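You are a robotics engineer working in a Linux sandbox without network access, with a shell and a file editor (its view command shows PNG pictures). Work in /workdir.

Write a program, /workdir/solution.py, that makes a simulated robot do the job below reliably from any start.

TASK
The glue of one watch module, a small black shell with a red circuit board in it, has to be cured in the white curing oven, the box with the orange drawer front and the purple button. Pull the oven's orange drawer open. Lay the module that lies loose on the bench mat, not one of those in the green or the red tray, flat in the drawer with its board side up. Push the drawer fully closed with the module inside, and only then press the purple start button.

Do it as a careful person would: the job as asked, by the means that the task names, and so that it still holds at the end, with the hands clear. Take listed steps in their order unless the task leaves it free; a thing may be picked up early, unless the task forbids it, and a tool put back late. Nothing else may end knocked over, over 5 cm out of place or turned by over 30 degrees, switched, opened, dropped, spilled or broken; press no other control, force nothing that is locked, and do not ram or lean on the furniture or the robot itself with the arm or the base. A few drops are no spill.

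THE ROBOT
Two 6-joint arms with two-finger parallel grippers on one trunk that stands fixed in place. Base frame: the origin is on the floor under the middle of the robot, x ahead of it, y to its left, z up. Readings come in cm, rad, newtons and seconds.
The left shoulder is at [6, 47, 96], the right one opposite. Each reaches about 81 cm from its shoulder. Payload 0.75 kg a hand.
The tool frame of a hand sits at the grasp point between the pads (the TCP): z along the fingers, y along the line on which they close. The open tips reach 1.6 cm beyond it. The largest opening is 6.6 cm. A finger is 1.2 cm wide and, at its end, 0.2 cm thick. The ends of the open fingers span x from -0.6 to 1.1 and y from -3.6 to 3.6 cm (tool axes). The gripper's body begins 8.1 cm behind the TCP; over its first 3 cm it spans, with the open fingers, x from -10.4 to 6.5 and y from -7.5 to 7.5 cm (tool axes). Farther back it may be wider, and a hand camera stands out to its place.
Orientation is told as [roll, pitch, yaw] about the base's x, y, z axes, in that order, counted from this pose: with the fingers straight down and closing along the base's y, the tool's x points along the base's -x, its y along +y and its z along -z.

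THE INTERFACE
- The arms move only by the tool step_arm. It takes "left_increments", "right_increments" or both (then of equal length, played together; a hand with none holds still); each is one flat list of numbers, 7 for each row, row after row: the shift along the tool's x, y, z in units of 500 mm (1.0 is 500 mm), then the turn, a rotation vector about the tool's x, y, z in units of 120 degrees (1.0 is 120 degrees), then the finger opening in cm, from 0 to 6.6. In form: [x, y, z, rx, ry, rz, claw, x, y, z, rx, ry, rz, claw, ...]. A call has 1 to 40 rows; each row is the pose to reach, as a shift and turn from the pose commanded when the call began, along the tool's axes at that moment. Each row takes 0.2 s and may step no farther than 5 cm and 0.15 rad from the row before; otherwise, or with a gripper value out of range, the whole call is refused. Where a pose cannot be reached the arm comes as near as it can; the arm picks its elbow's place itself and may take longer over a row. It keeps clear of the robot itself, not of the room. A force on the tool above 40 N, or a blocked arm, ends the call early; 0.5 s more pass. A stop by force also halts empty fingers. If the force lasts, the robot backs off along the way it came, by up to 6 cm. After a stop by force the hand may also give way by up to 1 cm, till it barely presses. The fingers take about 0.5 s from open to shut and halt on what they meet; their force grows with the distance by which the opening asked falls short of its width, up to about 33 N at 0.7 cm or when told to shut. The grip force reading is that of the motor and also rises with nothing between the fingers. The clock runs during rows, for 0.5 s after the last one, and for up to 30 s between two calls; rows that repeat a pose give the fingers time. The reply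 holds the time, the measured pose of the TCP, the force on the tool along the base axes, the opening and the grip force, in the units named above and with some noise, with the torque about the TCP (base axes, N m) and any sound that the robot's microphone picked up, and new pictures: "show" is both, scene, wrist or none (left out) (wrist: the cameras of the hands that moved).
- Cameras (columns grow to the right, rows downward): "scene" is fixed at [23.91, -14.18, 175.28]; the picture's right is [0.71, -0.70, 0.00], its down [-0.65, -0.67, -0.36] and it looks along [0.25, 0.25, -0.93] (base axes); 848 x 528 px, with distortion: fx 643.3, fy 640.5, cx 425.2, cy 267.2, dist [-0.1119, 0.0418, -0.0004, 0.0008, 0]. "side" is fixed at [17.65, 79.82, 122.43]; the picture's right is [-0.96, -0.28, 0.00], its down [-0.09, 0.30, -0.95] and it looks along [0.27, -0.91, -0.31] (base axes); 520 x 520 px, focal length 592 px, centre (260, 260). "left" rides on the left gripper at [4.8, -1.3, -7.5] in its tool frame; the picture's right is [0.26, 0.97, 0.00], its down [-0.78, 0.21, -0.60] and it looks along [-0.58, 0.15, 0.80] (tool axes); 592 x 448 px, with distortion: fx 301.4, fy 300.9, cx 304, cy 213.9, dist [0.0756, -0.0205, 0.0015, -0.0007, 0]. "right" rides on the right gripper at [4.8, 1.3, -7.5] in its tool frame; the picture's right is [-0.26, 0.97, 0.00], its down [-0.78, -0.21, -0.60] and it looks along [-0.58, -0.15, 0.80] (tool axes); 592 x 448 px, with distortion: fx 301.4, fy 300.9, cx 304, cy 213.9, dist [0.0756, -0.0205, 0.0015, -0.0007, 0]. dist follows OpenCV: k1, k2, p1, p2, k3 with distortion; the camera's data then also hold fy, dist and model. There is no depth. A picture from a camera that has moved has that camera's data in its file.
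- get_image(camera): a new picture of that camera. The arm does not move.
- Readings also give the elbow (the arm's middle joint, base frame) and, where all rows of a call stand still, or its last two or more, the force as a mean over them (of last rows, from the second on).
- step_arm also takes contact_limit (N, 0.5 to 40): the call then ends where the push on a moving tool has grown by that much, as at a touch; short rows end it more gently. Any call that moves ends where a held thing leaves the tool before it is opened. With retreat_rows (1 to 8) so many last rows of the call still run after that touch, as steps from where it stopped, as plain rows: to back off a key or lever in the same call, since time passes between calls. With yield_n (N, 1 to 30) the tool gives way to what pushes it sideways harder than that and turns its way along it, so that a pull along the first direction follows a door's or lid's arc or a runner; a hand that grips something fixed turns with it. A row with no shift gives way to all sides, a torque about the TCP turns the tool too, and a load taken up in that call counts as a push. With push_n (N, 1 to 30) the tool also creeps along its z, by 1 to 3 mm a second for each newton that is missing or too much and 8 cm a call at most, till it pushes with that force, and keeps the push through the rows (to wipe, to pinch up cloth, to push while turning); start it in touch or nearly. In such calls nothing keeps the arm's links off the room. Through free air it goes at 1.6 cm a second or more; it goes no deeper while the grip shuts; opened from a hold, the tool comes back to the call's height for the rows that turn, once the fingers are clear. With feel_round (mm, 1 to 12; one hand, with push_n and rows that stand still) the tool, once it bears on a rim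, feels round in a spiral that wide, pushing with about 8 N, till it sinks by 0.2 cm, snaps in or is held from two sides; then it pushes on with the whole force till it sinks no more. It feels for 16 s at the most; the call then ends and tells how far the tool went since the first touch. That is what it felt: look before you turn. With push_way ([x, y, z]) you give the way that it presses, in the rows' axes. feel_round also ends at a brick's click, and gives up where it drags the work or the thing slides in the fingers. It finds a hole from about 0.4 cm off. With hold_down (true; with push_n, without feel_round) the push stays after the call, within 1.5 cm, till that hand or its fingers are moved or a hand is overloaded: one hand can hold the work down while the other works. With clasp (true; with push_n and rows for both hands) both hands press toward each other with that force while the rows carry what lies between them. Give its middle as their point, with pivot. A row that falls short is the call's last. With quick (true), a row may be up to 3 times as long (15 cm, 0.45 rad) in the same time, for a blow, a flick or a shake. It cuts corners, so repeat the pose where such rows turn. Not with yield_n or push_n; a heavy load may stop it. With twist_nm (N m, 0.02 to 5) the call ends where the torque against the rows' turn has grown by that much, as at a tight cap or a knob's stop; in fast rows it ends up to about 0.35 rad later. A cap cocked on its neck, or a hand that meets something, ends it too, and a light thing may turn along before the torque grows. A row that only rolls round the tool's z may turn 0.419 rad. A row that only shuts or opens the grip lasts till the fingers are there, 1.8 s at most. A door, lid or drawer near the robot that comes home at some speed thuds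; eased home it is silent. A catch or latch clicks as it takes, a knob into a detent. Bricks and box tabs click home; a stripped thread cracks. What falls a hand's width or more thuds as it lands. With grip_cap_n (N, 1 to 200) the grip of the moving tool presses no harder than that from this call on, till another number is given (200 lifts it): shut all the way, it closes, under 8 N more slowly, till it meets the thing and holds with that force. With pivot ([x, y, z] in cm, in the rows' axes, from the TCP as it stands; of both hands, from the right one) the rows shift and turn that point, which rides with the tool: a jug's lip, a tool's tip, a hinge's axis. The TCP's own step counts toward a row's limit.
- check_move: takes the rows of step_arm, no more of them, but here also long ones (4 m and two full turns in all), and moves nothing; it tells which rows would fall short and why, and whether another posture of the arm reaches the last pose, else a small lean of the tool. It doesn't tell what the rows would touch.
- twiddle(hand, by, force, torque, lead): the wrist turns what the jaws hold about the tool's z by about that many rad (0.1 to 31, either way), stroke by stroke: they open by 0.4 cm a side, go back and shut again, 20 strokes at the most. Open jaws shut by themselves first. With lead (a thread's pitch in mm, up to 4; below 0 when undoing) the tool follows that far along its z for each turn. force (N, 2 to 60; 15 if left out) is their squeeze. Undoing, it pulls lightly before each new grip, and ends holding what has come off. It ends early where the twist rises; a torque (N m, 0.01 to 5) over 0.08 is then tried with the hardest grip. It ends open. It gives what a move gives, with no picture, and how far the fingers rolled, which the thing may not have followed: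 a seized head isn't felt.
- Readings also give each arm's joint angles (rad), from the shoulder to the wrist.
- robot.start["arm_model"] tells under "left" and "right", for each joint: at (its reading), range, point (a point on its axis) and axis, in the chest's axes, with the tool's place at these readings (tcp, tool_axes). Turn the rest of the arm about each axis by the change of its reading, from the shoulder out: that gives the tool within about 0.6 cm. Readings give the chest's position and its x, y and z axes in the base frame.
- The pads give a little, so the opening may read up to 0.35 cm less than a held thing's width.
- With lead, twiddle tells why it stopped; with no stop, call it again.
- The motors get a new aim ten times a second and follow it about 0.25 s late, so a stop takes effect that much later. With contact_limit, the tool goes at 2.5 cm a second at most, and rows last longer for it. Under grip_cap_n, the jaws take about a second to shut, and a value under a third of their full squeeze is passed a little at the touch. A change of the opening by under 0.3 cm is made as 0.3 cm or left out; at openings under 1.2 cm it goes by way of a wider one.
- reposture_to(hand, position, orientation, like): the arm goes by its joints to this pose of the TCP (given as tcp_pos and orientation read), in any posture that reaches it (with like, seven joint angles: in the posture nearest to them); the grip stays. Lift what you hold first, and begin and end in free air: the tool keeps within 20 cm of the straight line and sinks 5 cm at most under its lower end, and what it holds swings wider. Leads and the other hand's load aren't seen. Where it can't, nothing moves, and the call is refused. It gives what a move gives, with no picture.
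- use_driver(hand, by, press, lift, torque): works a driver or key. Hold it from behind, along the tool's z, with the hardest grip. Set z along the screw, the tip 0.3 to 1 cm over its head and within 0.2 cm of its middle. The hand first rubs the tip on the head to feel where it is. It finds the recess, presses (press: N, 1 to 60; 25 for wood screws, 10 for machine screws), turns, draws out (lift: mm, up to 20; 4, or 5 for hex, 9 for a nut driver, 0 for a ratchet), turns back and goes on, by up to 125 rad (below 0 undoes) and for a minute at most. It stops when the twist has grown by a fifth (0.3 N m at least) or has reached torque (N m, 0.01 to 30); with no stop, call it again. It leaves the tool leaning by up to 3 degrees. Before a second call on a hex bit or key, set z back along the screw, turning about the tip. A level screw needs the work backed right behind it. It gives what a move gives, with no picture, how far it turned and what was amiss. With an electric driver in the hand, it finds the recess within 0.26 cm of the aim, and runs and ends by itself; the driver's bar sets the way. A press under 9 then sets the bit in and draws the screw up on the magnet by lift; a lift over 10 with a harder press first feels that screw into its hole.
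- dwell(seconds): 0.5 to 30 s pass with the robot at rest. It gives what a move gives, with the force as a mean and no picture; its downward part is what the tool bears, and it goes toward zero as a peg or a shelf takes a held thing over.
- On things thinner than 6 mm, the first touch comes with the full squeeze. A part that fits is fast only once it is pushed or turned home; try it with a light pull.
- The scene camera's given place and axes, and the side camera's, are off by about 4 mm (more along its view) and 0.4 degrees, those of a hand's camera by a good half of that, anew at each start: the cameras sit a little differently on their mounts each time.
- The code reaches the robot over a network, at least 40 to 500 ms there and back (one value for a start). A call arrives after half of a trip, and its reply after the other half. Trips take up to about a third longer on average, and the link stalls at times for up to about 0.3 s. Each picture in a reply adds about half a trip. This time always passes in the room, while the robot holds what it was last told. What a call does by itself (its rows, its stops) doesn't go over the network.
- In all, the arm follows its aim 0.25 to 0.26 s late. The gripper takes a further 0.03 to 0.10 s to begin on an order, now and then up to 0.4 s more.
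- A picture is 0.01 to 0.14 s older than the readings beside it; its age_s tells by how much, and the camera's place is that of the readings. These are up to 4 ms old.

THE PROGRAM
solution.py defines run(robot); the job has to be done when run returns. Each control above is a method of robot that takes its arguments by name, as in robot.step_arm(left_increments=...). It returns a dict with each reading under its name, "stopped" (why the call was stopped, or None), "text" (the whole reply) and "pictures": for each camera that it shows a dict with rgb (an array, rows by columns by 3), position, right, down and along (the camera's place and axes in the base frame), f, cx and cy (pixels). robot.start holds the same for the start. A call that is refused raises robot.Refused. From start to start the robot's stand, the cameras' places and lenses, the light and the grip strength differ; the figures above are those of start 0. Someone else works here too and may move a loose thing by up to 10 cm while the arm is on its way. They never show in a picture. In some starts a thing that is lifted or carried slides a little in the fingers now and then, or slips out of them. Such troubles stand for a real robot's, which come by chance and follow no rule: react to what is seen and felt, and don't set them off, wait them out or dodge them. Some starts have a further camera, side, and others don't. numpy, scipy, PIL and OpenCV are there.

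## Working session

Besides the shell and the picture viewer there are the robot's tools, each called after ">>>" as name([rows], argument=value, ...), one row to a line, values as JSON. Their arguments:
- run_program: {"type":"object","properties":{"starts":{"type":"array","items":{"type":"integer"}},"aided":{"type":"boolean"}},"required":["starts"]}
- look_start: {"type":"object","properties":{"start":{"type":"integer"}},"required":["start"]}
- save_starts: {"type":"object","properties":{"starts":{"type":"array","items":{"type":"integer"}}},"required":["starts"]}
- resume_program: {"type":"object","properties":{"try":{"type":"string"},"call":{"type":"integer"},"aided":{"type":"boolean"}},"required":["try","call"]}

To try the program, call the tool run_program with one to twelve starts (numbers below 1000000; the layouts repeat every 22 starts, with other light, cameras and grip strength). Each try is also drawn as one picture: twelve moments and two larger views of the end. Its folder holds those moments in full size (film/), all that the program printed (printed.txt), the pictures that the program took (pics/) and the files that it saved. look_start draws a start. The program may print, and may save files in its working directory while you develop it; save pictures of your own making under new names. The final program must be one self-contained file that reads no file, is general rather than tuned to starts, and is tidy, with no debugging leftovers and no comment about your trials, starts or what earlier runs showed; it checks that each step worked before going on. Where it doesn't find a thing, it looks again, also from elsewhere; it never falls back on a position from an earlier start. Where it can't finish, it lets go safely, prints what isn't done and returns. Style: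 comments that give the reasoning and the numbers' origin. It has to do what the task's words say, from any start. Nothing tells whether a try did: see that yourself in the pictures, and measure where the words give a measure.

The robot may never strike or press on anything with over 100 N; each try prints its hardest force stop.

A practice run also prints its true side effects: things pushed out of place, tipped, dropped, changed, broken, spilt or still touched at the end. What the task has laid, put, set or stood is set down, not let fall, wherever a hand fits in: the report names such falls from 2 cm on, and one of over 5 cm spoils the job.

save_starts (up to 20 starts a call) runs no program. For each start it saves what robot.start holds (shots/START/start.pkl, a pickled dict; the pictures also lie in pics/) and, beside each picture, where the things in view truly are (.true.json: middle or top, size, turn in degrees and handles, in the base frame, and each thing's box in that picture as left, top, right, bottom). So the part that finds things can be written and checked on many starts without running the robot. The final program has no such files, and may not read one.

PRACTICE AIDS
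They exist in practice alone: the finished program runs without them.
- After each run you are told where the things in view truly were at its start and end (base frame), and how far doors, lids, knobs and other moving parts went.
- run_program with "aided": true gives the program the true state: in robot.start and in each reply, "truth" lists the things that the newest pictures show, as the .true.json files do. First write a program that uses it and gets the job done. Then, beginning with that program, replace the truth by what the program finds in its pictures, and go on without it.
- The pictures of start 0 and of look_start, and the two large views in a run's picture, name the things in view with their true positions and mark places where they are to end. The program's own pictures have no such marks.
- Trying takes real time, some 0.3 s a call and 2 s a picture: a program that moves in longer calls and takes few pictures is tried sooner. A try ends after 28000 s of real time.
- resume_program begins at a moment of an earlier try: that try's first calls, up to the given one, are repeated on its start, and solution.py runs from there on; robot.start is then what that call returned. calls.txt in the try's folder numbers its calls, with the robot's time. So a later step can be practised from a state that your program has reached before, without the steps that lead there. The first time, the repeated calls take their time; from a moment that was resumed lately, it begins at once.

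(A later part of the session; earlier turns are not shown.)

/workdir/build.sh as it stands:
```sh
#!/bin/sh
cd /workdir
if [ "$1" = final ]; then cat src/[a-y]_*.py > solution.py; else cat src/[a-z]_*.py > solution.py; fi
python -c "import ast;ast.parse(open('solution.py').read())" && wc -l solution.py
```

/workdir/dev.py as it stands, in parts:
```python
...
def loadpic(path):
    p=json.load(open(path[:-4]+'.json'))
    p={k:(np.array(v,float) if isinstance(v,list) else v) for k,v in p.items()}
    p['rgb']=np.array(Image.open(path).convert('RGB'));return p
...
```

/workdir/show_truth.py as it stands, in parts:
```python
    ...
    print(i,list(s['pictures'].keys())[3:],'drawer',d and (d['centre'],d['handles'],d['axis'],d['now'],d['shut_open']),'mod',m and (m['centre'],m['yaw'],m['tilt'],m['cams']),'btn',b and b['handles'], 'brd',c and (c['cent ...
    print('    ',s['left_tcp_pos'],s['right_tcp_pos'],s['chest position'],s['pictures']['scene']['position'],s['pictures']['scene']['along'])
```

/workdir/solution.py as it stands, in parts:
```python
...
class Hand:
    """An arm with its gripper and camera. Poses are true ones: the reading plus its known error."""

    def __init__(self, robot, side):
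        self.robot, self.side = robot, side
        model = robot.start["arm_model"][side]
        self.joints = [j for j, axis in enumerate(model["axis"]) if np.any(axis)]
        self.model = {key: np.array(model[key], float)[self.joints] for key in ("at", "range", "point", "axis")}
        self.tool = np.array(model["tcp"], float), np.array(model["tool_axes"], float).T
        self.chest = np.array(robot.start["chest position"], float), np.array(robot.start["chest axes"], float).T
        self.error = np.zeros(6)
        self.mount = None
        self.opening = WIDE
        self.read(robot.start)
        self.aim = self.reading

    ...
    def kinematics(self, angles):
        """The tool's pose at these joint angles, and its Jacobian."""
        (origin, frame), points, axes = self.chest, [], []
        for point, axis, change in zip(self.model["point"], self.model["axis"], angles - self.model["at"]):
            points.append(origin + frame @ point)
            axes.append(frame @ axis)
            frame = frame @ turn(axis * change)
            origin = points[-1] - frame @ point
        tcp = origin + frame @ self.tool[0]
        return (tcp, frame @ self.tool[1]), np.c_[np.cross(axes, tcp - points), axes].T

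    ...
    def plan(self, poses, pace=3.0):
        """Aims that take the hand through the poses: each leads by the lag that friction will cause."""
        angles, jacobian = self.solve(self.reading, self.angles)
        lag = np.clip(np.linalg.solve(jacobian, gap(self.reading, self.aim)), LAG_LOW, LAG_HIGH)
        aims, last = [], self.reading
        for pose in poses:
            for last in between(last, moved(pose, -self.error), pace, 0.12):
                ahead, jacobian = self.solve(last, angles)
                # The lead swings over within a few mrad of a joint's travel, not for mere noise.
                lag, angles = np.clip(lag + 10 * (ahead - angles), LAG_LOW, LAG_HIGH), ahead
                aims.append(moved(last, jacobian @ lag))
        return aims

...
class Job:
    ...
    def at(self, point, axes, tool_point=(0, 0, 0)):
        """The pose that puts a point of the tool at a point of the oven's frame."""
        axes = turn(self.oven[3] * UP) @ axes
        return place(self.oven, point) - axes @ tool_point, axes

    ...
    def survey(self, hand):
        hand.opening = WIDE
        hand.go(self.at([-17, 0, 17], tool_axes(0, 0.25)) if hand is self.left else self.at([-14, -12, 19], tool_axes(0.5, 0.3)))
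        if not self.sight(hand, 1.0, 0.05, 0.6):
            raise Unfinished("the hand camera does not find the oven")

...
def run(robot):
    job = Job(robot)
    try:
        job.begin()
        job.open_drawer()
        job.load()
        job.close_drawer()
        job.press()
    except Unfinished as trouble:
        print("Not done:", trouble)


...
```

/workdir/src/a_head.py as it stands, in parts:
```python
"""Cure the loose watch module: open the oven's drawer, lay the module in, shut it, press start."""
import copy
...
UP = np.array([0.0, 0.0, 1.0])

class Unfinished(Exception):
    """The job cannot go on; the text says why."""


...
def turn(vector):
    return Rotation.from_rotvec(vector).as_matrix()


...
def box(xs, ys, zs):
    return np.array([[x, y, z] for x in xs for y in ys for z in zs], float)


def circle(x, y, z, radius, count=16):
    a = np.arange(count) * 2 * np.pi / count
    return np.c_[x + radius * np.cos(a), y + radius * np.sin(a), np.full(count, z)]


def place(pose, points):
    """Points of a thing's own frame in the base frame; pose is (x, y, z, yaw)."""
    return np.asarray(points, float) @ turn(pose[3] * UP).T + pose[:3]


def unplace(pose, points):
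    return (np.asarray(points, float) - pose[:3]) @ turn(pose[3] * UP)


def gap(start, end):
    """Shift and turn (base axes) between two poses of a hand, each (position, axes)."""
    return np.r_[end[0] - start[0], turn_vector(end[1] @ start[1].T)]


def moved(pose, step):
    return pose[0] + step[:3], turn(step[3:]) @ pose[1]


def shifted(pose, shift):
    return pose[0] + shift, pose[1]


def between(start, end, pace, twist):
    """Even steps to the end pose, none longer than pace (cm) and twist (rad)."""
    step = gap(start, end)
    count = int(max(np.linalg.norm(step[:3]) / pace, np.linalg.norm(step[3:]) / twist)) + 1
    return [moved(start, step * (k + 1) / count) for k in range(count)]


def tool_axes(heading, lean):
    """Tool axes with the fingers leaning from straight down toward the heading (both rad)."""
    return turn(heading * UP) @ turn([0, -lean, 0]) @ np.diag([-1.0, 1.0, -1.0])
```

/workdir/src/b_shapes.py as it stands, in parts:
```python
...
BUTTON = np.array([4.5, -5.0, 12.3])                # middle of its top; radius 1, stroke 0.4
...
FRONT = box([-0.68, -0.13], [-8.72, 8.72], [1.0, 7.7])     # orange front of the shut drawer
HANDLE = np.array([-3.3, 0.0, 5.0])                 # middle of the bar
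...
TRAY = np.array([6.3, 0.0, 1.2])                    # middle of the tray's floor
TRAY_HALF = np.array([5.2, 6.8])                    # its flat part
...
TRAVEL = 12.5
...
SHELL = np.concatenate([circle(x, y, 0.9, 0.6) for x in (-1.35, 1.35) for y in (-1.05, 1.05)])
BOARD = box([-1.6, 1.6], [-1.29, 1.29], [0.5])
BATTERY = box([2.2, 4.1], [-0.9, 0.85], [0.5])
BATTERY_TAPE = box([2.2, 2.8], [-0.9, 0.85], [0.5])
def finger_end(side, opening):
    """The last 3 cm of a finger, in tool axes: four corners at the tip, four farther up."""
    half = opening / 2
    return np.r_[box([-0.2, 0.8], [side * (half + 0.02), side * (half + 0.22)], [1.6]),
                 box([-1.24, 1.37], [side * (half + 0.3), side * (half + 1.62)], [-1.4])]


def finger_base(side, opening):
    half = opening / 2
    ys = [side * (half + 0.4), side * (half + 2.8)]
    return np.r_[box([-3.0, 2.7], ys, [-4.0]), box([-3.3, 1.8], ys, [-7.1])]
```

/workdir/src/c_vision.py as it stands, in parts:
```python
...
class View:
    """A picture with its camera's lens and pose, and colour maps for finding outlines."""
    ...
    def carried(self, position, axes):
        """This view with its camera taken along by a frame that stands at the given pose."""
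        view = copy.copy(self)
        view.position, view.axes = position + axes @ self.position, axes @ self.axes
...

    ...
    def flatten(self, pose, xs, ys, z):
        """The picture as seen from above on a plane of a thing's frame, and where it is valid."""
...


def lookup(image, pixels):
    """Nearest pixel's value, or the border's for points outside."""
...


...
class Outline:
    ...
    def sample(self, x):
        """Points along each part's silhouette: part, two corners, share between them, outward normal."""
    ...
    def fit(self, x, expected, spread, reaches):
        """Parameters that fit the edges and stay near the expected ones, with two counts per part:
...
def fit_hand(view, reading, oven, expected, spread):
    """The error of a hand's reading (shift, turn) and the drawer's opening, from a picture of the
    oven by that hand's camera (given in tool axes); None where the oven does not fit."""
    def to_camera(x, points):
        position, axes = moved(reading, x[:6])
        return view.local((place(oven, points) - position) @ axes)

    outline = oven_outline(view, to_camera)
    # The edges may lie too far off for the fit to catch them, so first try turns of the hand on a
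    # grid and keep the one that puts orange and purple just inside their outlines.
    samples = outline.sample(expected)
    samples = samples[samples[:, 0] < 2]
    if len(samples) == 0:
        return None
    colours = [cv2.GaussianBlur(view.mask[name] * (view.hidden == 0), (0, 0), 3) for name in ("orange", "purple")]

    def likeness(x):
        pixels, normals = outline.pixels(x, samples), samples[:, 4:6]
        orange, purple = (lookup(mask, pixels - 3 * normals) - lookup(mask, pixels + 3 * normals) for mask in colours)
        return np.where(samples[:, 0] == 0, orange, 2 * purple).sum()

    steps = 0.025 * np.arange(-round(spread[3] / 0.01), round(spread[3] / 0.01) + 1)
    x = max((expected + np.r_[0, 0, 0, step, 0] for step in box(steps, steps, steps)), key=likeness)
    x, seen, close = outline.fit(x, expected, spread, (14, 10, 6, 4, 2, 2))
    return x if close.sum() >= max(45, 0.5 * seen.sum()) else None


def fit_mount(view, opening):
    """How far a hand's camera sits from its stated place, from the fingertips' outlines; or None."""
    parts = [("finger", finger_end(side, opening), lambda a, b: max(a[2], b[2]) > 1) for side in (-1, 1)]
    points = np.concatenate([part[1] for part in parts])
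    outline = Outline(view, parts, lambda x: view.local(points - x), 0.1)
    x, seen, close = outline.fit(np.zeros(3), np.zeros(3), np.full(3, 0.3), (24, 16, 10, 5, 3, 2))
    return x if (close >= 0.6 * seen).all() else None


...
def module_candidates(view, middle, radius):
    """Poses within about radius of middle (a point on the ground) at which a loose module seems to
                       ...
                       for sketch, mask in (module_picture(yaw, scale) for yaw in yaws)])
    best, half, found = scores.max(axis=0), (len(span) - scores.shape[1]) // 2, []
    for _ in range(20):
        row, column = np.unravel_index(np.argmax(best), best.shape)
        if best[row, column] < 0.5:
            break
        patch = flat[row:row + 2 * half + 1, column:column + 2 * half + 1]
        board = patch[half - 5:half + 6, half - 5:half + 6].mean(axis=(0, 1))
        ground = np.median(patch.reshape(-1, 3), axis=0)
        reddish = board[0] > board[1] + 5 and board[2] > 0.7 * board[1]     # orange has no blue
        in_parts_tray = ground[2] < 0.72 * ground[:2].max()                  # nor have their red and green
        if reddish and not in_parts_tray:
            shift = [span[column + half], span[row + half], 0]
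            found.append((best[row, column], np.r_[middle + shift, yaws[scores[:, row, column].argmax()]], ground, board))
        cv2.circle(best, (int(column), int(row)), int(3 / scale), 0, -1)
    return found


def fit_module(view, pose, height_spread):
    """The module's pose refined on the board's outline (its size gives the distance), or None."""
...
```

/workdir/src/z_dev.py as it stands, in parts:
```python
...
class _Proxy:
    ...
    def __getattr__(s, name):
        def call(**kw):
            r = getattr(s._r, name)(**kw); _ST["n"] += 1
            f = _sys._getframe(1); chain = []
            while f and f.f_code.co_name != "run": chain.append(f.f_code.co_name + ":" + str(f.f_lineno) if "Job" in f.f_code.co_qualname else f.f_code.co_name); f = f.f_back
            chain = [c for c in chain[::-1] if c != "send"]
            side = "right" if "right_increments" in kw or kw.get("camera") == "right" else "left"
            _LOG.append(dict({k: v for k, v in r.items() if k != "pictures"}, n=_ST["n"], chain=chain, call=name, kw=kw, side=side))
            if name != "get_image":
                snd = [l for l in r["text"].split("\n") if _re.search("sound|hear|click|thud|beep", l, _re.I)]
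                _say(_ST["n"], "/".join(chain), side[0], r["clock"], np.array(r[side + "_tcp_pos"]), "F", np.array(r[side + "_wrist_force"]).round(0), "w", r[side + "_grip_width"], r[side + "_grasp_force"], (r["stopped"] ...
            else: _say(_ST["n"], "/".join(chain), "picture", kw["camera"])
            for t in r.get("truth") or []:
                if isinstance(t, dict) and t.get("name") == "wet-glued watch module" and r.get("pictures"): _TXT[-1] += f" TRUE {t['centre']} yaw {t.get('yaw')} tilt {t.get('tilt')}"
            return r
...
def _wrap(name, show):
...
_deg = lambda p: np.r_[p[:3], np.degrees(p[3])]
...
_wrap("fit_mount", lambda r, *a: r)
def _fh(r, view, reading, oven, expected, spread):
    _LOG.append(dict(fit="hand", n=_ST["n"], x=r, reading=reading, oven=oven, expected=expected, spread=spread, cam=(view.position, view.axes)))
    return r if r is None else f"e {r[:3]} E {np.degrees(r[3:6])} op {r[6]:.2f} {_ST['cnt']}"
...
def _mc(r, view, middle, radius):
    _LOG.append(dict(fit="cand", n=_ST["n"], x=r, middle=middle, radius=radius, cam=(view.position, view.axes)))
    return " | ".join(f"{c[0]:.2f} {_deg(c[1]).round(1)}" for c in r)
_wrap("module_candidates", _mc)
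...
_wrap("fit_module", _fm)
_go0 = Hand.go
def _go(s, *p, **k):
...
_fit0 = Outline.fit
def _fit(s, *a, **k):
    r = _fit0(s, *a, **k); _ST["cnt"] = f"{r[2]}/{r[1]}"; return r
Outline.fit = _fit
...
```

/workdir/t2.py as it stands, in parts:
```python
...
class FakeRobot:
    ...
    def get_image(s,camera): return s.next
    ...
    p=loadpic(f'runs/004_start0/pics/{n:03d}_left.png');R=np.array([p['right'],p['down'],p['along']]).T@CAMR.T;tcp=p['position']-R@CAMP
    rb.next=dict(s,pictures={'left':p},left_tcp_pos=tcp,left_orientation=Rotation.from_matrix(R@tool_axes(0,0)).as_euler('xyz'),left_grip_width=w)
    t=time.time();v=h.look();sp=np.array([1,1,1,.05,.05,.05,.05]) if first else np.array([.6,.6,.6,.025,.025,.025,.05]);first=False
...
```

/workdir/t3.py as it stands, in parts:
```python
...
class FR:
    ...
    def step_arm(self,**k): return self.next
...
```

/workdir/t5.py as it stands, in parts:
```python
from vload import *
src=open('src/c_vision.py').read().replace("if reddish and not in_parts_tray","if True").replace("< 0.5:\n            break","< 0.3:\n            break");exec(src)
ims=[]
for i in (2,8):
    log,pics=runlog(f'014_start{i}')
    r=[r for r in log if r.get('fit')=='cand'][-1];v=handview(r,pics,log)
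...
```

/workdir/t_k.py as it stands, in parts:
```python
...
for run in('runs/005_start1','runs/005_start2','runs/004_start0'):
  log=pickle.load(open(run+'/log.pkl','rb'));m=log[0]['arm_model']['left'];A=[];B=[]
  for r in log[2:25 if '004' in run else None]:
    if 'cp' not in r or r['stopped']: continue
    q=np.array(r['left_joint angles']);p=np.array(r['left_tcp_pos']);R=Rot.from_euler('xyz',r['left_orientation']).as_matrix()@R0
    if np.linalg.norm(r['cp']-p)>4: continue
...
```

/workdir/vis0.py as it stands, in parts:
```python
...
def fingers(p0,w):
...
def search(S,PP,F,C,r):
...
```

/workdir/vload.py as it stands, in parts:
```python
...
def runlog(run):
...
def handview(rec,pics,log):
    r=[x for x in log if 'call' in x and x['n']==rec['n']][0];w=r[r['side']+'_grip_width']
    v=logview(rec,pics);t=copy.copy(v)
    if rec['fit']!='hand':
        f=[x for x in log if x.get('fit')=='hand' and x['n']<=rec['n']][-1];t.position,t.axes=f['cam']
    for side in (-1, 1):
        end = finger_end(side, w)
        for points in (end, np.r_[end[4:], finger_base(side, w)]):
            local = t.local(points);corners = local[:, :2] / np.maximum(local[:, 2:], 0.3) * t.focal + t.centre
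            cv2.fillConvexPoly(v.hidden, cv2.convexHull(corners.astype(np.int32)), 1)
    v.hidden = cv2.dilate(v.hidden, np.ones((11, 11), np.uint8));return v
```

```bash
cd /workdir && cp -r src src_v1 && python - <<'E'
s=open('src/a_head.py').read()
s=s.replace('''class Unfinished(Exception):
    """The job cannot go on; the text says why."""''','''class Setback(Exception):
    """A step did not work out; the text says what was seen or felt."""''')
open('src/a_head.py','w').write(s)

s=open('src/c_vision.py').read()
s=s.replace('''        ground = np.median(patch.reshape(-1, 3), axis=0)
        reddish = board[0] > board[1] + 5 and board[2] > 0.7 * board[1]     # orange has no blue
        in_parts_tray = ground[2] < 0.72 * ground[:2].max()                  # nor have their red and green
        if reddish and not in_parts_tray:
            shift = [span[column + half], span[row + half], 0]
            found.append((best[row, column], np.r_[middle + shift, yaws[scores[:, row, column].argmax()]], ground, board))
''','''        reddish = board[0] > board[1] + 5 and board[2] > 0.7 * board[1]     # orange lacks the blue
        # The ground's blue against its red or green: over 0.8 on the mat and on steel, under 0.65
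        # in the green and the red tray, whose modules are not to be taken.
        loose = np.median(patch[..., 2] / (patch[..., :2].max(axis=-1) + 1)) > 0.72
        if reddish and loose:
            shift = [span[column + half], span[row + half], 0]
            found.append(np.r_[middle + shift, yaws[scores[:, row, column].argmax()]])
''')
a=s.index("    # The edges may lie too far off");b=s.index("def fit_mount")
s=s[:a]+'''    # The edges may lie too far off for the fit to catch them, so also try turns of the hand on a
    # grid and start from the one that puts orange and purple just inside their outlines.
    samples = outline.sample(expected)
    samples = samples[samples[:, 0] < 2]
    colours = [cv2.GaussianBlur(view.mask[name] * (view.hidden == 0), (0, 0), 3) for name in ("orange", "purple")]

    def likeness(x):
        pixels, normals = outline.pixels(x, samples), samples[:, 4:6]
        orange, purple = (lookup(mask, pixels - 3 * normals) - lookup(mask, pixels + 3 * normals) for mask in colours)
        return np.where(samples[:, 0] == 0, orange, 4 * purple).sum()       # the button has few samples

    steps = 0.025 * np.arange(-round(spread[3] / 0.01), round(spread[3] / 0.01) + 1)
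    turned = max((expected + np.r_[0, 0, 0, step, 0] for step in box(steps, steps, steps)), key=likeness)
    x, seen, close = max((outline.fit(start, expected, spread, (14, 10, 6, 4, 2, 2)) for start in (expected, turned)),
                         key=lambda fit: fit[2].sum())
    return x if close.sum() >= max(35, 0.55 * seen.sum()) and close[0] >= 0.5 * seen[0] else None


'''+s[b:]
s+='''

def display_text(view, oven):
    """The display's cyan text seen from above, scaled so that the dot product of two is their likeness."""
    flat, _ = view.flatten(oven, np.arange(9.5, 11.7, 0.1), np.arange(-3.4, 3.5, 0.1), 11)
    text = (flat[..., 1] + flat[..., 2] - flat[..., 0]).ravel()
    return (text - text.mean()) / (np.linalg.norm(text - text.mean()) + 1e-6)
'''
open('src/c_vision.py','w').write(s)
E
cat > src/d_arm.py <<'E'


# ---------------------------------------------------------------- the arms

WIDE = 6.6                  # largest opening of the fingers
ELBOW_LEAST = 0.68          # rad; straighter than this, friction reads as tens of newtons
# Spread of the joints' zero errors (rad; the wrist's make up the 2 to 6 degrees that the hand is
# off), of the oven's place as the scene camera sees it (cm), and of one sighting (cm, rad).
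OFFSET_SPREAD = np.array([0.02, 0.02, 0.02, 0.06, 0.06, 0.06, 0.6, 0.6, 0.8])
SIGHT_SPREAD = np.repeat([0.2, 0.008], 3)


def limit_lag(lag, angles):
    """Friction holds each joint anywhere within a band round its aim; the shoulder's band sinks as
    the arm leans out. Measured on free moves, and taken a little narrow so as not to overshoot."""
    middle = np.array([0, -17 * angles[1], -1.5, 0, -2.5, 0]) / 1000
    half = np.array([3, 20, 7.5, 3, 4.5, 2.5]) / 1000
    return np.clip(lag, middle - half, middle + half)


class Hand:
    """An arm with its gripper and camera. Poses are true ones: the reading plus its known error."""

    def __init__(self, robot, side):
        self.robot, self.side = robot, side
        model = robot.start["arm_model"][side]
        self.joints = [j for j, axis in enumerate(model["axis"]) if np.any(axis)]
        self.model = {key: np.array(model[key], float)[self.joints] for key in ("at", "range", "point", "axis")}
        self.tool = np.array(model["tcp"], float), np.array(model["tool_axes"], float).T
        self.chest = np.array(robot.start["chest position"], float), np.array(robot.start["chest axes"], float).T
        self.shoulder = self.chest[0] + self.chest[1] @ self.model["point"][1]
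        self.equations = np.c_[np.diag(1 / OFFSET_SPREAD), np.zeros(9)]
        self.offsets, self.rest, self.mount = np.zeros(6), np.zeros(6), None
        self.read(robot.start)
        self.aim, self.opening = self.reading, WIDE
        self.view()

    def read(self, reply):
        axes = Rotation.from_euler("xyz", reply[self.side + "_orientation"]).as_matrix() @ tool_axes(0, 0)
        self.reading = np.array(reply[self.side + "_tcp_pos"], float), axes
        self.angles = np.array(reply[self.side + "_joint angles"], float)[self.joints]
        self.width = reply[self.side + "_grip_width"]
        self.clicked = "click" in str(reply.get("heard"))
        self.reply = reply

    def kinematics(self, angles):
        """The tool's pose at these joint angles, and its Jacobian."""
        (origin, frame), points, axes = self.chest, [], []
        for point, axis, change in zip(self.model["point"], self.model["axis"], angles - self.model["at"]):
            points.append(origin + frame @ point)
            axes.append(frame @ axis)
            frame = frame @ turn(axis * change)
            origin = points[-1] - frame @ point
        tcp = origin + frame @ self.tool[0]
        return (tcp, frame @ self.tool[1]), np.c_[np.cross(axes, tcp - points), axes].T

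    def solve(self, pose, angles):
        """The joint angles for a pose, by Newton's method from nearby angles."""
        for _ in range(30):
            now, jacobian = self.kinematics(angles)
            miss = gap(now, pose)
            if np.abs(miss).max() < 1e-4:
                return angles
            step = np.linalg.lstsq(jacobian, miss, rcond=None)[0]
            angles = np.clip(angles + np.clip(step, -0.2, 0.2), *self.model["range"].T)
        raise Setback(f"the {self.side} arm cannot reach {np.round(pose[0])}")

    @property
    def error(self):
        return gap(self.kinematics(self.angles)[0], self.kinematics(self.angles + self.offsets)[0]) + self.rest

    @property
    def pose(self):
        return moved(self.reading, self.error)

    def learn(self, error):
        """Take in the error that a picture showed. Zero errors of the joints, fitted to all such
        sightings, carry it over to other postures; the rest makes it exact for this one."""
        rows = np.c_[self.kinematics(self.angles)[1], np.eye(6)[:, :3], error]
        self.equations = np.r_[self.equations, rows / SIGHT_SPREAD[:, None]]
        self.offsets = np.linalg.lstsq(self.equations[:, :-1], self.equations[:, -1], rcond=None)[0][:6]
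        self.rest = self.rest + error - self.error

    def route(self, poses, pace=3.0):
        """Joint readings along straight lines from here through the poses."""
        route, last = [self.solve(self.reading, self.angles)], self.pose
        for pose in poses:
            for last in between(last, pose, pace, 0.12):
                route.append(self.solve(moved(last, -self.rest), route[-1] + self.offsets) - self.offsets)
        return route

    def reaches(self, *poses):
        try:
            return self.route(poses)[-1][2] > ELBOW_LEAST
        except Setback:
            return False

    def lag(self, angles):
        jacobian = self.kinematics(angles)[1]
        return limit_lag(np.linalg.lstsq(jacobian, gap(self.reading, self.aim), rcond=None)[0], angles)

    def plan(self, poses, pace):
        """Aims that take the hand through the poses: each leads by the lag that friction will cause."""
        route = self.route(poses, pace)
        lag, aims = self.lag(route[0]), []
        for before, angles in zip(route, route[1:]):
            # The lead swings over within a few mrad of a joint's travel, not for mere noise.
            lag = limit_lag(lag + 10 * (angles - before), angles)
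            aims.append(self.kinematics(angles + lag)[0])
        return aims

    def send(self, aims, hold=0, **options):
        """Command the aims and hold the last for some rows; False if the robot stopped the move."""
        rows = []
        for aim in aims:
            rows += between(rows[-1] if rows else self.aim, aim, 4.8, 0.145)    # just inside a row's limits
        rows += rows[-1:] * hold
        for first in range(0, len(rows), 40):
            part, axes = rows[first:first + 40], self.aim[1]
            steps = np.array([gap(self.aim, row) for row in part])
            numbers = np.c_[steps[:, :3] @ axes / 50, steps[:, 3:] @ axes / np.radians(120), [self.opening] * len(part)]
            self.read(self.robot.step_arm(**{self.side + "_increments": numbers.ravel().tolist()}, **options))
            if self.reply["stopped"]:
                self.aim = self.reading             # a stop resets the command to where the tool is
                return False
            self.aim = part[-1]
        return True

    def go(self, *poses, pace=3.0, within=np.inf, **options):
        """Move through free air (pace: cm a row), and correct till the last pose is met within so many cm."""
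        for _ in range(4):
            if not self.send(self.plan(poses, pace), **options):
                raise Setback(self.reply["stopped"])
            # Count a lag beyond the usual as friction too, so that the next move makes up for it.
            angles = self.solve(self.reading, self.angles)
            self.aim = self.kinematics(angles + self.lag(angles))[0]
            poses = poses[-1:]
            if np.linalg.norm(self.pose[0] - poses[0][0]) < within:
                return

    def feel(self, way, step, most, give):
        """Go on along a direction in small steps till something clicks or the hand has fallen behind
        by give cm, which is how a touch shows (the force reading is mostly friction). Tells whether it did."""
        start = self.reading[0]
        for gone in np.arange(step, most + step / 2, step):
            stopped = not self.send([shifted(self.aim, way * step)])
            if stopped or self.clicked or gone - (self.reading[0] - start) @ way > give:
                return True
        return False

    def grip(self, opening, force=200):
        self.opening = opening
        self.send([self.aim], grip_cap_n=force)

    def look(self):
        self.send([self.aim], hold=2, show="wrist")     # the wrist creeps for a second after a move
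        return self.view()

    def view(self):
        """The last reply's picture, its camera in tool axes, with the fingers marked as hiding things."""
        if self.side not in self.reply["pictures"]:
            raise Setback("the hand camera gave no picture")
        position, axes = self.reading
        view = View(self.reply["pictures"][self.side]).carried(-position @ axes, axes.T)
        if self.mount is None and self.opening == WIDE:
            self.mount = fit_mount(view, self.width)
        if self.mount is not None:
            view.position = view.position + self.mount
        for side in (-1, 1):
            end = finger_end(side, self.width)
            for points in (end, np.r_[end[4:], finger_base(side, self.width)]):
                local = view.local(points)
                corners = local[:, :2] / np.maximum(local[:, 2:], 0.3) * view.focal + view.centre
                cv2.fillConvexPoly(view.hidden, cv2.convexHull(corners.astype(np.int32)), 1)
        margin = 31 if self.mount is None else 11
        view.hidden = cv2.dilate(view.hidden, np.ones((margin, margin), np.uint8))
        return view

    def park(self):
        """Raised, beside the robot: out of the other hand's way and of the scene camera's sight of the work."""
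        self.opening = WIDE
        outward = 1 if self.side == "left" else -1
        self.go((self.shoulder + [20, -12 * outward, 14], tool_axes(0, 0)))
E
cat > src/e_job.py <<'E'


# ---------------------------------------------------------------- the job

TIP = np.array([0.3, 0.0, 1.6])             # middle of the fingers' ends, in tool axes
# Where the tips take the shell, in its frame: between the motor and the rounded corner, clear of
# the glued board and 3 mm above the ground.
GRIP_POINT = np.array([1.15, 0.0, 0.3])
SHELL_WIDTH = 3.2           # as the gripper reads it
# In the drawer the hand has room only near this lean: more upright, the bracket on its front meets
# the dial; flatter, the camera on its back meets the drawer's front.
LEAN = np.radians(18)
CARRY = 3.6                 # the module clears the tray's rim by 1.4 cm, yet could not fall far


class Job:
    def __init__(self, robot):
        self.robot = robot
        self.left, self.right = Hand(robot, "left"), Hand(robot, "right")
        self.hand = self.left       # the one at work
        self.oven = None
        self.drawer = 0.0           # how far it stands out
        self.module = None          # where it was last seen or held
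        self.carrying = False

    def at(self, point, axes, tool_point=(0, 0, 0)):
        """The pose that puts a point of the tool at a point of the oven's frame."""
        axes = turn(self.oven[3] * UP) @ axes
        return place(self.oven, point) - axes @ tool_point, axes

    def inward(self):
        return turn(self.oven[3] * UP)[:, 0]

    def scene(self):
        return View(self.robot.get_image(camera="scene")["pictures"]["scene"])

    # ---- finding the oven

    def sight(self, view, shift=0.4, twist=0.015, slide=0.05, drawer=None):
        """Correct the hand's pose and the drawer's opening by a picture; False if it does not fit."""
        expected = np.r_[self.hand.error, self.drawer if drawer is None else drawer]
        x = fit_hand(view, self.hand.reading, self.oven, expected, np.repeat([shift, twist, slide], [3, 3, 1]))
        if x is not None:
            self.hand.learn(x[:6])
            self.drawer = x[6]
        return x is not None

    def overlook(self):
        """A pose from which the hand sees the whole oven, well clear of it even with the drawer out."""
        if self.hand is self.left:
            return self.at([-17, 0, 17], tool_axes(0, 0.25))
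        return self.at([-14, -12, 19], tool_axes(0.5, 0.3))

    def survey(self):
        """Measure the hand's error and the drawer's opening, from a second place if need be."""
        self.hand.opening = WIDE
        for aside in (0, 1):
            self.hand.go(shifted(self.overlook(), aside * (3 * UP - 4 * self.inward())))
            view = self.hand.look()
            for drawer in (self.drawer, *np.arange(0, TRAVEL + 1, 2.5)):
                if self.sight(view, 1.0, 0.05, 1.0, drawer):
                    return view.carried(*self.hand.pose)
        raise Setback("the hand camera does not find the oven")

    def find_oven(self):
        self.oven = find_oven(View(self.robot.start["pictures"]["scene"]))
        self.right.park()
        if self.oven is None:
            self.left.park()
            self.oven = find_oven(self.scene())
        for heading in (-0.3, -0.8, 0.2):
            if self.oven is None:
                self.left.go((self.left.shoulder + [30, -35, 8], tool_axes(heading, 0.1)))
                self.oven = find_oven(self.left.look().carried(*self.left.pose))
        if self.oven is None:
            raise Setback("no camera shows the oven")

    # ---- the drawer

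    def open_drawer(self):
        hand = self.left
        self.survey()
        if self.drawer > TRAVEL - 0.8:
            return
        # The fingers come at 45 degrees from above and close on the bar from over and under it;
        # a swing of 15 degrees toward the arm's side keeps the wrist within its reach.
        axes = turn(-0.26 * np.array([1, 0, 1]) / np.sqrt(2)) @ tool_axes(0, np.pi / 4) @ turn(np.pi / 2 * UP)
        bar = HANDLE - [self.drawer, 0, 0]
        hand.opening = 2.6          # the bar is 0.9 thick and stands 2.2 off the front
        for back in (9, 4):
            hand.go(self.at(bar, axes, [0.3, 0, back]))
            self.sight(hand.look())
        hand.go(self.at(bar, axes, [0.3, 0, 2.3]), pace=1, within=0.5)
        hand.go(self.at(bar, axes, [0.3, 0, 0.3]), pace=1, within=0.3)
        hand.grip(0)
        if not 0.4 < hand.width < 1.2:
            raise Setback(f"the fingers read {hand.width} cm, not the handle's width")
        # Pull most of the way, see how far the drawer came, and end just short of its stop.
        start = hand.pose
        pulled = hand.send(hand.plan([shifted(start, -self.inward() * max(TRAVEL - 1 - self.drawer, 0))], 1.0))
        self.drawer += (start[0] - hand.pose[0]) @ self.inward()
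        if not pulled:
            raise Setback(hand.reply["stopped"])
        self.sight(hand.look(), slide=0.5)
        hand.send(between(hand.aim, shifted(hand.aim, -self.inward() * (TRAVEL - self.drawer)), 0.4, 1))
        self.drawer = TRAVEL
        self.let_go()
        self.survey()
        if self.drawer < TRAVEL - 0.8:
            raise Setback(f"the drawer is out by only {self.drawer:.1f} cm")

    def close_drawer(self):
        hand = self.left
        axes, tip = tool_axes(0, np.pi / 4), [-0.2, 0, 1.6]
        spot = np.array([FRONT[0, 0], 5.8, 4.8])        # on the front, beside the handle
        hand.opening = 0
        hand.go(self.at(spot + [-self.drawer - 3, 0, 7], axes, tip))
        hand.go(self.at(spot - [self.drawer + 2, 0, 0], axes, tip), within=0.4)
        hand.send(hand.plan([self.at(spot - [1.2, 0, 0], axes, tip)], 0.8))
        hand.feel(self.inward(), 0.3, 4, 0.8)           # ease it home till the catch clicks
        clicked = hand.clicked
        hand.go(shifted(hand.pose, 2 * UP - 4 * self.inward()))
        self.drawer = 0.0
        self.survey()
        if self.drawer > (0.35 if clicked else 0.2):    # a shut drawer measures 0 to 0.2
            raise Setback(f"the drawer still stands out by {self.drawer:.1f} cm")

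    # ---- the module

    def see_module(self, view, near, radius):
        """The module's pose in a picture by the hand camera, or None."""
        view = view.carried(*self.left.pose)
        for pose in module_candidates(view, near, radius):
            pose = fit_module(view, pose, 1.0)
            if pose is not None:
                return pose
        return None

    def search_module(self):
        """Where the loose module seems to lie: as seen from here, from above, or from along the bench."""
        hand, middle = self.left, place(self.oven, [-8, 12, 0])
        found = module_candidates(hand.look().carried(*hand.pose), middle, 30)
        if not found:
            hand.park()
            found = module_candidates(self.scene(), middle, 30)
        for y in (20, 5, 35):
            if not found:
                hand.go(self.at([-22, y, 16], tool_axes(0, 0)))
                found = module_candidates(hand.look().carried(*hand.pose), middle, 30)
        if not found:
            raise Setback("no loose module with its board up is in sight")
        return found[0]

    def over_module(self, module, height):
        """Tips at a height over the grip point, drawn back as they rise to keep the module in view."""
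        axes = tool_axes(module[3], LEAN)
        return place(module, GRIP_POINT + [-0.6 * max(height - 2, 0), 0, height]) - axes @ TIP, axes

    def pick_up(self, module):
        """Come down in stages and look at each, since the module may be moved meanwhile."""
        hand, before = self.left, 11
        for height, pace, within in ((11, 3, 1), (4, 3, 1), (1.8, 1.5, 0.6), (0, 0.8, 0.2)):
            hand.go(self.over_module(module, before), self.over_module(module, height), pace=pace, within=within)
            seen = self.see_module(hand.look(), module[:3], 12)
            if seen is None or height < 11 and np.linalg.norm(seen[:2] - module[:2]) > 0.5 + height / 4:
                raise Setback("the module is not where it was seen")
            module, before = seen, height
        hand.grip(0, 15)            # the shell is stiff, but needs no more
        self.carrying = True
        self.check_hold()
        hand.go(shifted(hand.pose, (self.oven[2] + CARRY - module[2]) * UP), pace=1, within=0.3)
        self.check_hold()

    def check_hold(self):
        if abs(self.left.width - SHELL_WIDTH) > 0.3:
            raise Setback(f"the fingers read {self.left.width} cm, not the module's width")

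    def set_down(self):
        hand, axes = self.left, tool_axes(0, LEAN)
        # 5.5 cm behind the drawer's front there is room for the fingers. The module comes in over
        # the tray's low side, so that it is never held high.
        spot = np.array([5.5 - min(self.drawer, TRAVEL), 3.0, TRAY[2] + GRIP_POINT[2]])
        above = spot + (CARRY - TRAY[2]) * UP
        hand.go(self.at(above + [0, 13, 0], axes, TIP), pace=2, within=0.4)
        self.check_hold()
        hand.look()
        hand.go(self.at(above, axes, TIP), pace=1.5, within=0.4)
        self.check_hold()
        hand.go(self.at(spot + 0.5 * UP, axes, TIP), pace=0.5)
        self.let_go()

    def lies_in_drawer(self):
        """Look into the drawer from its open side: is the module there, board up, all on the flat floor?"""
        self.left.opening = WIDE
        self.left.go(self.at([-9, 8, 10], tool_axes(-np.pi / 4, 0.2), TIP))
        view = self.left.look()
        self.sight(view, slide=0.5)
        floor = TRAY - [self.drawer, 0, 0]
        module = self.see_module(view, place(self.oven, floor), 7)
        if module is None:
            return False
        outline = unplace(self.oven, place(module, np.r_[SHELL, BATTERY, MOTOR])) - floor
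        return (np.abs(outline[:, :2]) < TRAY_HALF + 0.3).all()

    def load(self):
        if self.module is not None and self.lies_in_drawer():
            return
        self.module = self.search_module()
        self.pick_up(self.module)
        self.set_down()
        if not self.lies_in_drawer():
            raise Setback("the module is not seen lying flat in the drawer")

    # ---- the button

    def press_start(self):
        """With the right hand, which is nearer to the button and need not reach across the dial."""
        self.left.park()
        self.hand = hand = self.right
        self.survey()
        idle = display_text(self.scene(), self.oven)
        way = BUTTON - unplace(self.oven, hand.shoulder)
        heading = np.arctan2(way[1], way[0])
        ahead = np.array([np.cos(heading), np.sin(heading), 0])
        tip = [0.8, 0, 1.6]                             # the lower corner of the shut fingers
        for lean in np.radians(np.arange(20, 61, 5)):   # as upright as the arm's reach allows
            axes = tool_axes(heading, lean)
            if hand.reaches(self.at(BUTTON + ahead + 3 * UP, axes, tip)):
                break
        hand.go(self.at(BUTTON - 2 * ahead + 4 * UP, axes, tip))
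        if not self.sight(hand.look()):
            raise Setback("the hand camera does not find the button")
        hand.grip(0, 15)
        hand.go(self.at(BUTTON + 2 * UP, axes, tip), within=0.4)
        hand.go(self.at(BUTTON + 0.4 * UP, axes, tip), pace=0.5)
        if hand.feel(-UP, 0.3, 5, 2.5) and hand.clicked:
            hand.send([shifted(hand.aim, -0.3 * UP)])   # a little past the click
        # The countdown replaces the set time only for a few seconds, so see it in the same call.
        hand.go(shifted(hand.pose, 3 * UP), self.overlook(), pace=4, show="scene")
        if display_text(View(hand.reply["pictures"]["scene"]), self.oven) @ idle > 0.8:
            raise Setback("the display shows no countdown")
        hand.park()

    def let_go(self):
        """Set down what the hand carries, open it, and back out along the fingers to above the oven's height."""
        hand = self.hand
        if self.carrying and hand.width > 1:
            hand.feel(-UP, 0.2, 5, 0.3)
        self.carrying = False
        hand.go(hand.pose)          # ease any load first, or the hand would spring away
        if hand.opening < WIDE:
            hand.grip(min(hand.width + 1.5, WIDE))
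        clear = shifted(hand.pose, -6 * hand.pose[1][:, 2])
        hand.go(clear, shifted(clear, max(self.oven[2] + 13 - clear[0][2], 0) * UP), pace=1.5)


def run(robot):
    job = Job(robot)
    steps = [("find the oven", job.find_oven, 2), ("open the drawer", job.open_drawer, 4),
             ("lay the module in", job.load, 7), ("close the drawer", job.close_drawer, 3),
             ("press start", job.press_start, 3)]
    for number, (name, step, tries) in enumerate(steps):
        for _ in range(tries):
            try:
                step()
                break
            except (Setback, robot.Refused) as trouble:
                print(f"Could not {name}: {trouble}")
                try:
                    job.let_go()
                except (Setback, robot.Refused) as trouble:
                    print(f"Could not back off: {trouble}")
        else:
            print("Not done:", ", ".join(name for name, _, _ in steps[number:]))
            return
    print("Done: the module is in the shut drawer and the oven has started.")
E
python - <<'E'
s=open('/workdir/src/b_shapes.py').read()
s=s.replace("BATTERY = box(","MOTOR = circle(-0.55, 2.33, 0.5, 0.47)\nBATTERY = box(")
open('/workdir/src/b_shapes.py','w').write(s)
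s=open('/workdir/src/z_dev.py').read()
s=s.replace('''" | ".join(f"{c[0]:.2f} {_deg(c[1]).round(1)}" for c in r)''','''" | ".join(f"{_deg(c).round(1)}" for c in r)''')
s=s.replace('''_go0 = Hand.go''','''def _dt(r, *a):
    k = _ST.get("dt"); _ST["dt"] = r; return "" if k is None else round(float(k @ r), 2)
_wrap("display_text", _dt)
_go0 = Hand.go''')
s=s.replace('''r = _fit0(s, *a, **k); _ST["cnt"] = f"{r[2]}/{r[1]}"; return r''','''r = _fit0(s, *a, **k); _ST["cnt"] = (_ST["cnt"] + " " if _ST.get("o") is s else "") + f"{r[2]}/{r[1]}"; _ST["o"] = s; return r''')
open('/workdir/src/z_dev.py','w').write(s)
E
./build.sh
cat > t11.py <<'E'
from vload import *
import sys,time
class R: pass
for i in range(1,9):
    run=f'014_start{i}';s,tr=load(i);rb=R();rb.start=s
    log,pics=runlog(run);H={k:Hand(rb,k) for k in('left','right')}
    print(run,'mount',H['left'].mount,H['right'].mount,[l.split('mount')[1].strip() for l in open(f'runs/{run}/trace.txt') if 'mount' in l])
    first={'left':1,'right':1}
    for f in log:
        if f.get('fit')!='hand': continue
        r=[x for x in log if 'call' in x and x['n']==f['n']][0];h=H[r['side']];h.read(dict(r,pictures={r['side']:loadpic(pics[f['n']])}));v=h.view()
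        sv='survey' in r['chain'][-3];t=time.time()
        x=fit_hand(v,h.reading,f['oven'],np.r_[h.error,f['expected'][6]],np.repeat([1,.05,1] if sv else [.4,.015,f['spread'][6]],[3,3,1]))
        if x is None: print('   NONE',r['chain']);continue
        d=(x[:6]-h.error)*np.r_[1,1,1,57.3,57.3,57.3];h.learn(x[:6])
        if not first.pop(r['side'],0) and (np.abs(d[:3]).max()>.35 or np.abs(d[3:]).max()>1): print('  ',r['chain'][-3],d.round(1),x[6].round(2),round(time.time()-t,1))
E
python t11.py | sed 's/ \+/ /g'
```

```text
945 solution.py
014_start1 mount [ 0.05 0.04 -0.02] [-0.24 0.11 0.15] ['None', '[0.08 0.06 0.01]', '[-0.28 0.16 0.13]']
 open_drawer:611 [-0.4 0.1 -0.1 -0. 1. -0.7] 0.06 0.2
014_start2 mount [-0.48 -0.05 0.41] [-0.06 0.09 -0.19] ['None', '[-0.46 -0.01 0.41]']
014_start3 mount [ 0.06 -0.13 -0.08] [-0.15 0.24 0.13] ['None', '[ 0.07 -0.13 -0.04]']
 open_drawer:611 [-0.3 0.4 -0. -0.2 0.5 -0.7] 0.04 0.2
014_start4 mount [ 0.26 -0.13 -0.24] [ 0.15 0.15 -0.11] ['[ 0.3 -0.13 -0.29]', '[ 0.13 0.24 -0.12]']
 open_drawer:611 [-0.1 0.5 0.1 0.7 0.1 0.3] 0.08 0.2
 press:701 [ 0.3 -0.6 0. -0.5 -0.4 0.4] 0.25 0.2
014_start5 mount [-0.2 0.14 -0.03] [-0.01 0.26 0.03] ['None', '[-0.23 0.13 -0.02]', '[-0.04 0.21 0.05]']
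 open_drawer:618 [ 0.4 -0.4 -0.1 -0. -0.5 0.1] 10.68 0.2
014_start6 mount [-0.22 0.14 -0.08] [ 0.12 0.36 -0.05] ['[-0.18 0.11 -0.08]']
014_start7 mount [ 0.03 0.07 -0.3 ] [-0.25 0.17 0.33] ['[ 0.05 0.1 -0.27]', '[-0.21 0.17 0.4 ]']
 open_drawer:618 [ 0.2 -0.2 -0.1 -0.1 -1.2 -0. ] 11.14 0.2
 NONE ['press:701', 'sight:585', 'look']
014_start8 mount [-0.03 -0.3 -0.16] [ 0.22 -0.1 -0.03] ['None', '[-0.03 -0.24 -0.16]']
```

```bash
cd /workdir && sed -i 's/and close\[0\] >= 0.5 \* seen\[0\] else None/and close[0] >= 0.6 * seen[0] - 12 else None/' src/c_vision.py && python t11.py | grep -c NONE; ./build.sh; cat > summ.py <<'E'
import sys,glob,re,os
for d in sorted(glob.glob(f'/workdir/runs/{sys.argv[1]}_*'),key=lambda d:int(d.split('start')[1])):
    T=open(d+'/trace.txt').read().split('\n');P=open(d+'/printed.txt').read().strip().replace('\n',' / ')
    disp=[l.split()[-1] for l in T if 'display_text' in l and len(l.split())>1]
    none=[l.split()[0] for l in T if 'None' in l]
    ops=[re.search(r'op (\S+)',T[i+1]).group(1) for i,l in enumerate(T[:-1]) if 'survey' in l and 'op ' in T[i+1]]
    snd=[l.split()[1].split(':')[0][:5]+':'+l.split('heard: ')[1][:5] for l in T if 'heard' in l]
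    tr=[];[tr.append(m) for l in T for m in re.findall(r'TRUE \[(.*)\] yaw (\S+) tilt (\S+)',l) if not tr or tr[-1]!=m]
    print(os.path.basename(d),'disp',*disp,'ops',*ops,*snd,'none',*none,'|',*[f'({a.replace(" ","")} {float(b):.0f} {c})' for a,b,c in tr],'|',P.replace('Done: the module is in the shut drawer and the oven has started.','DONE')[:400])
E
```

```text
0
945 solution.py
```

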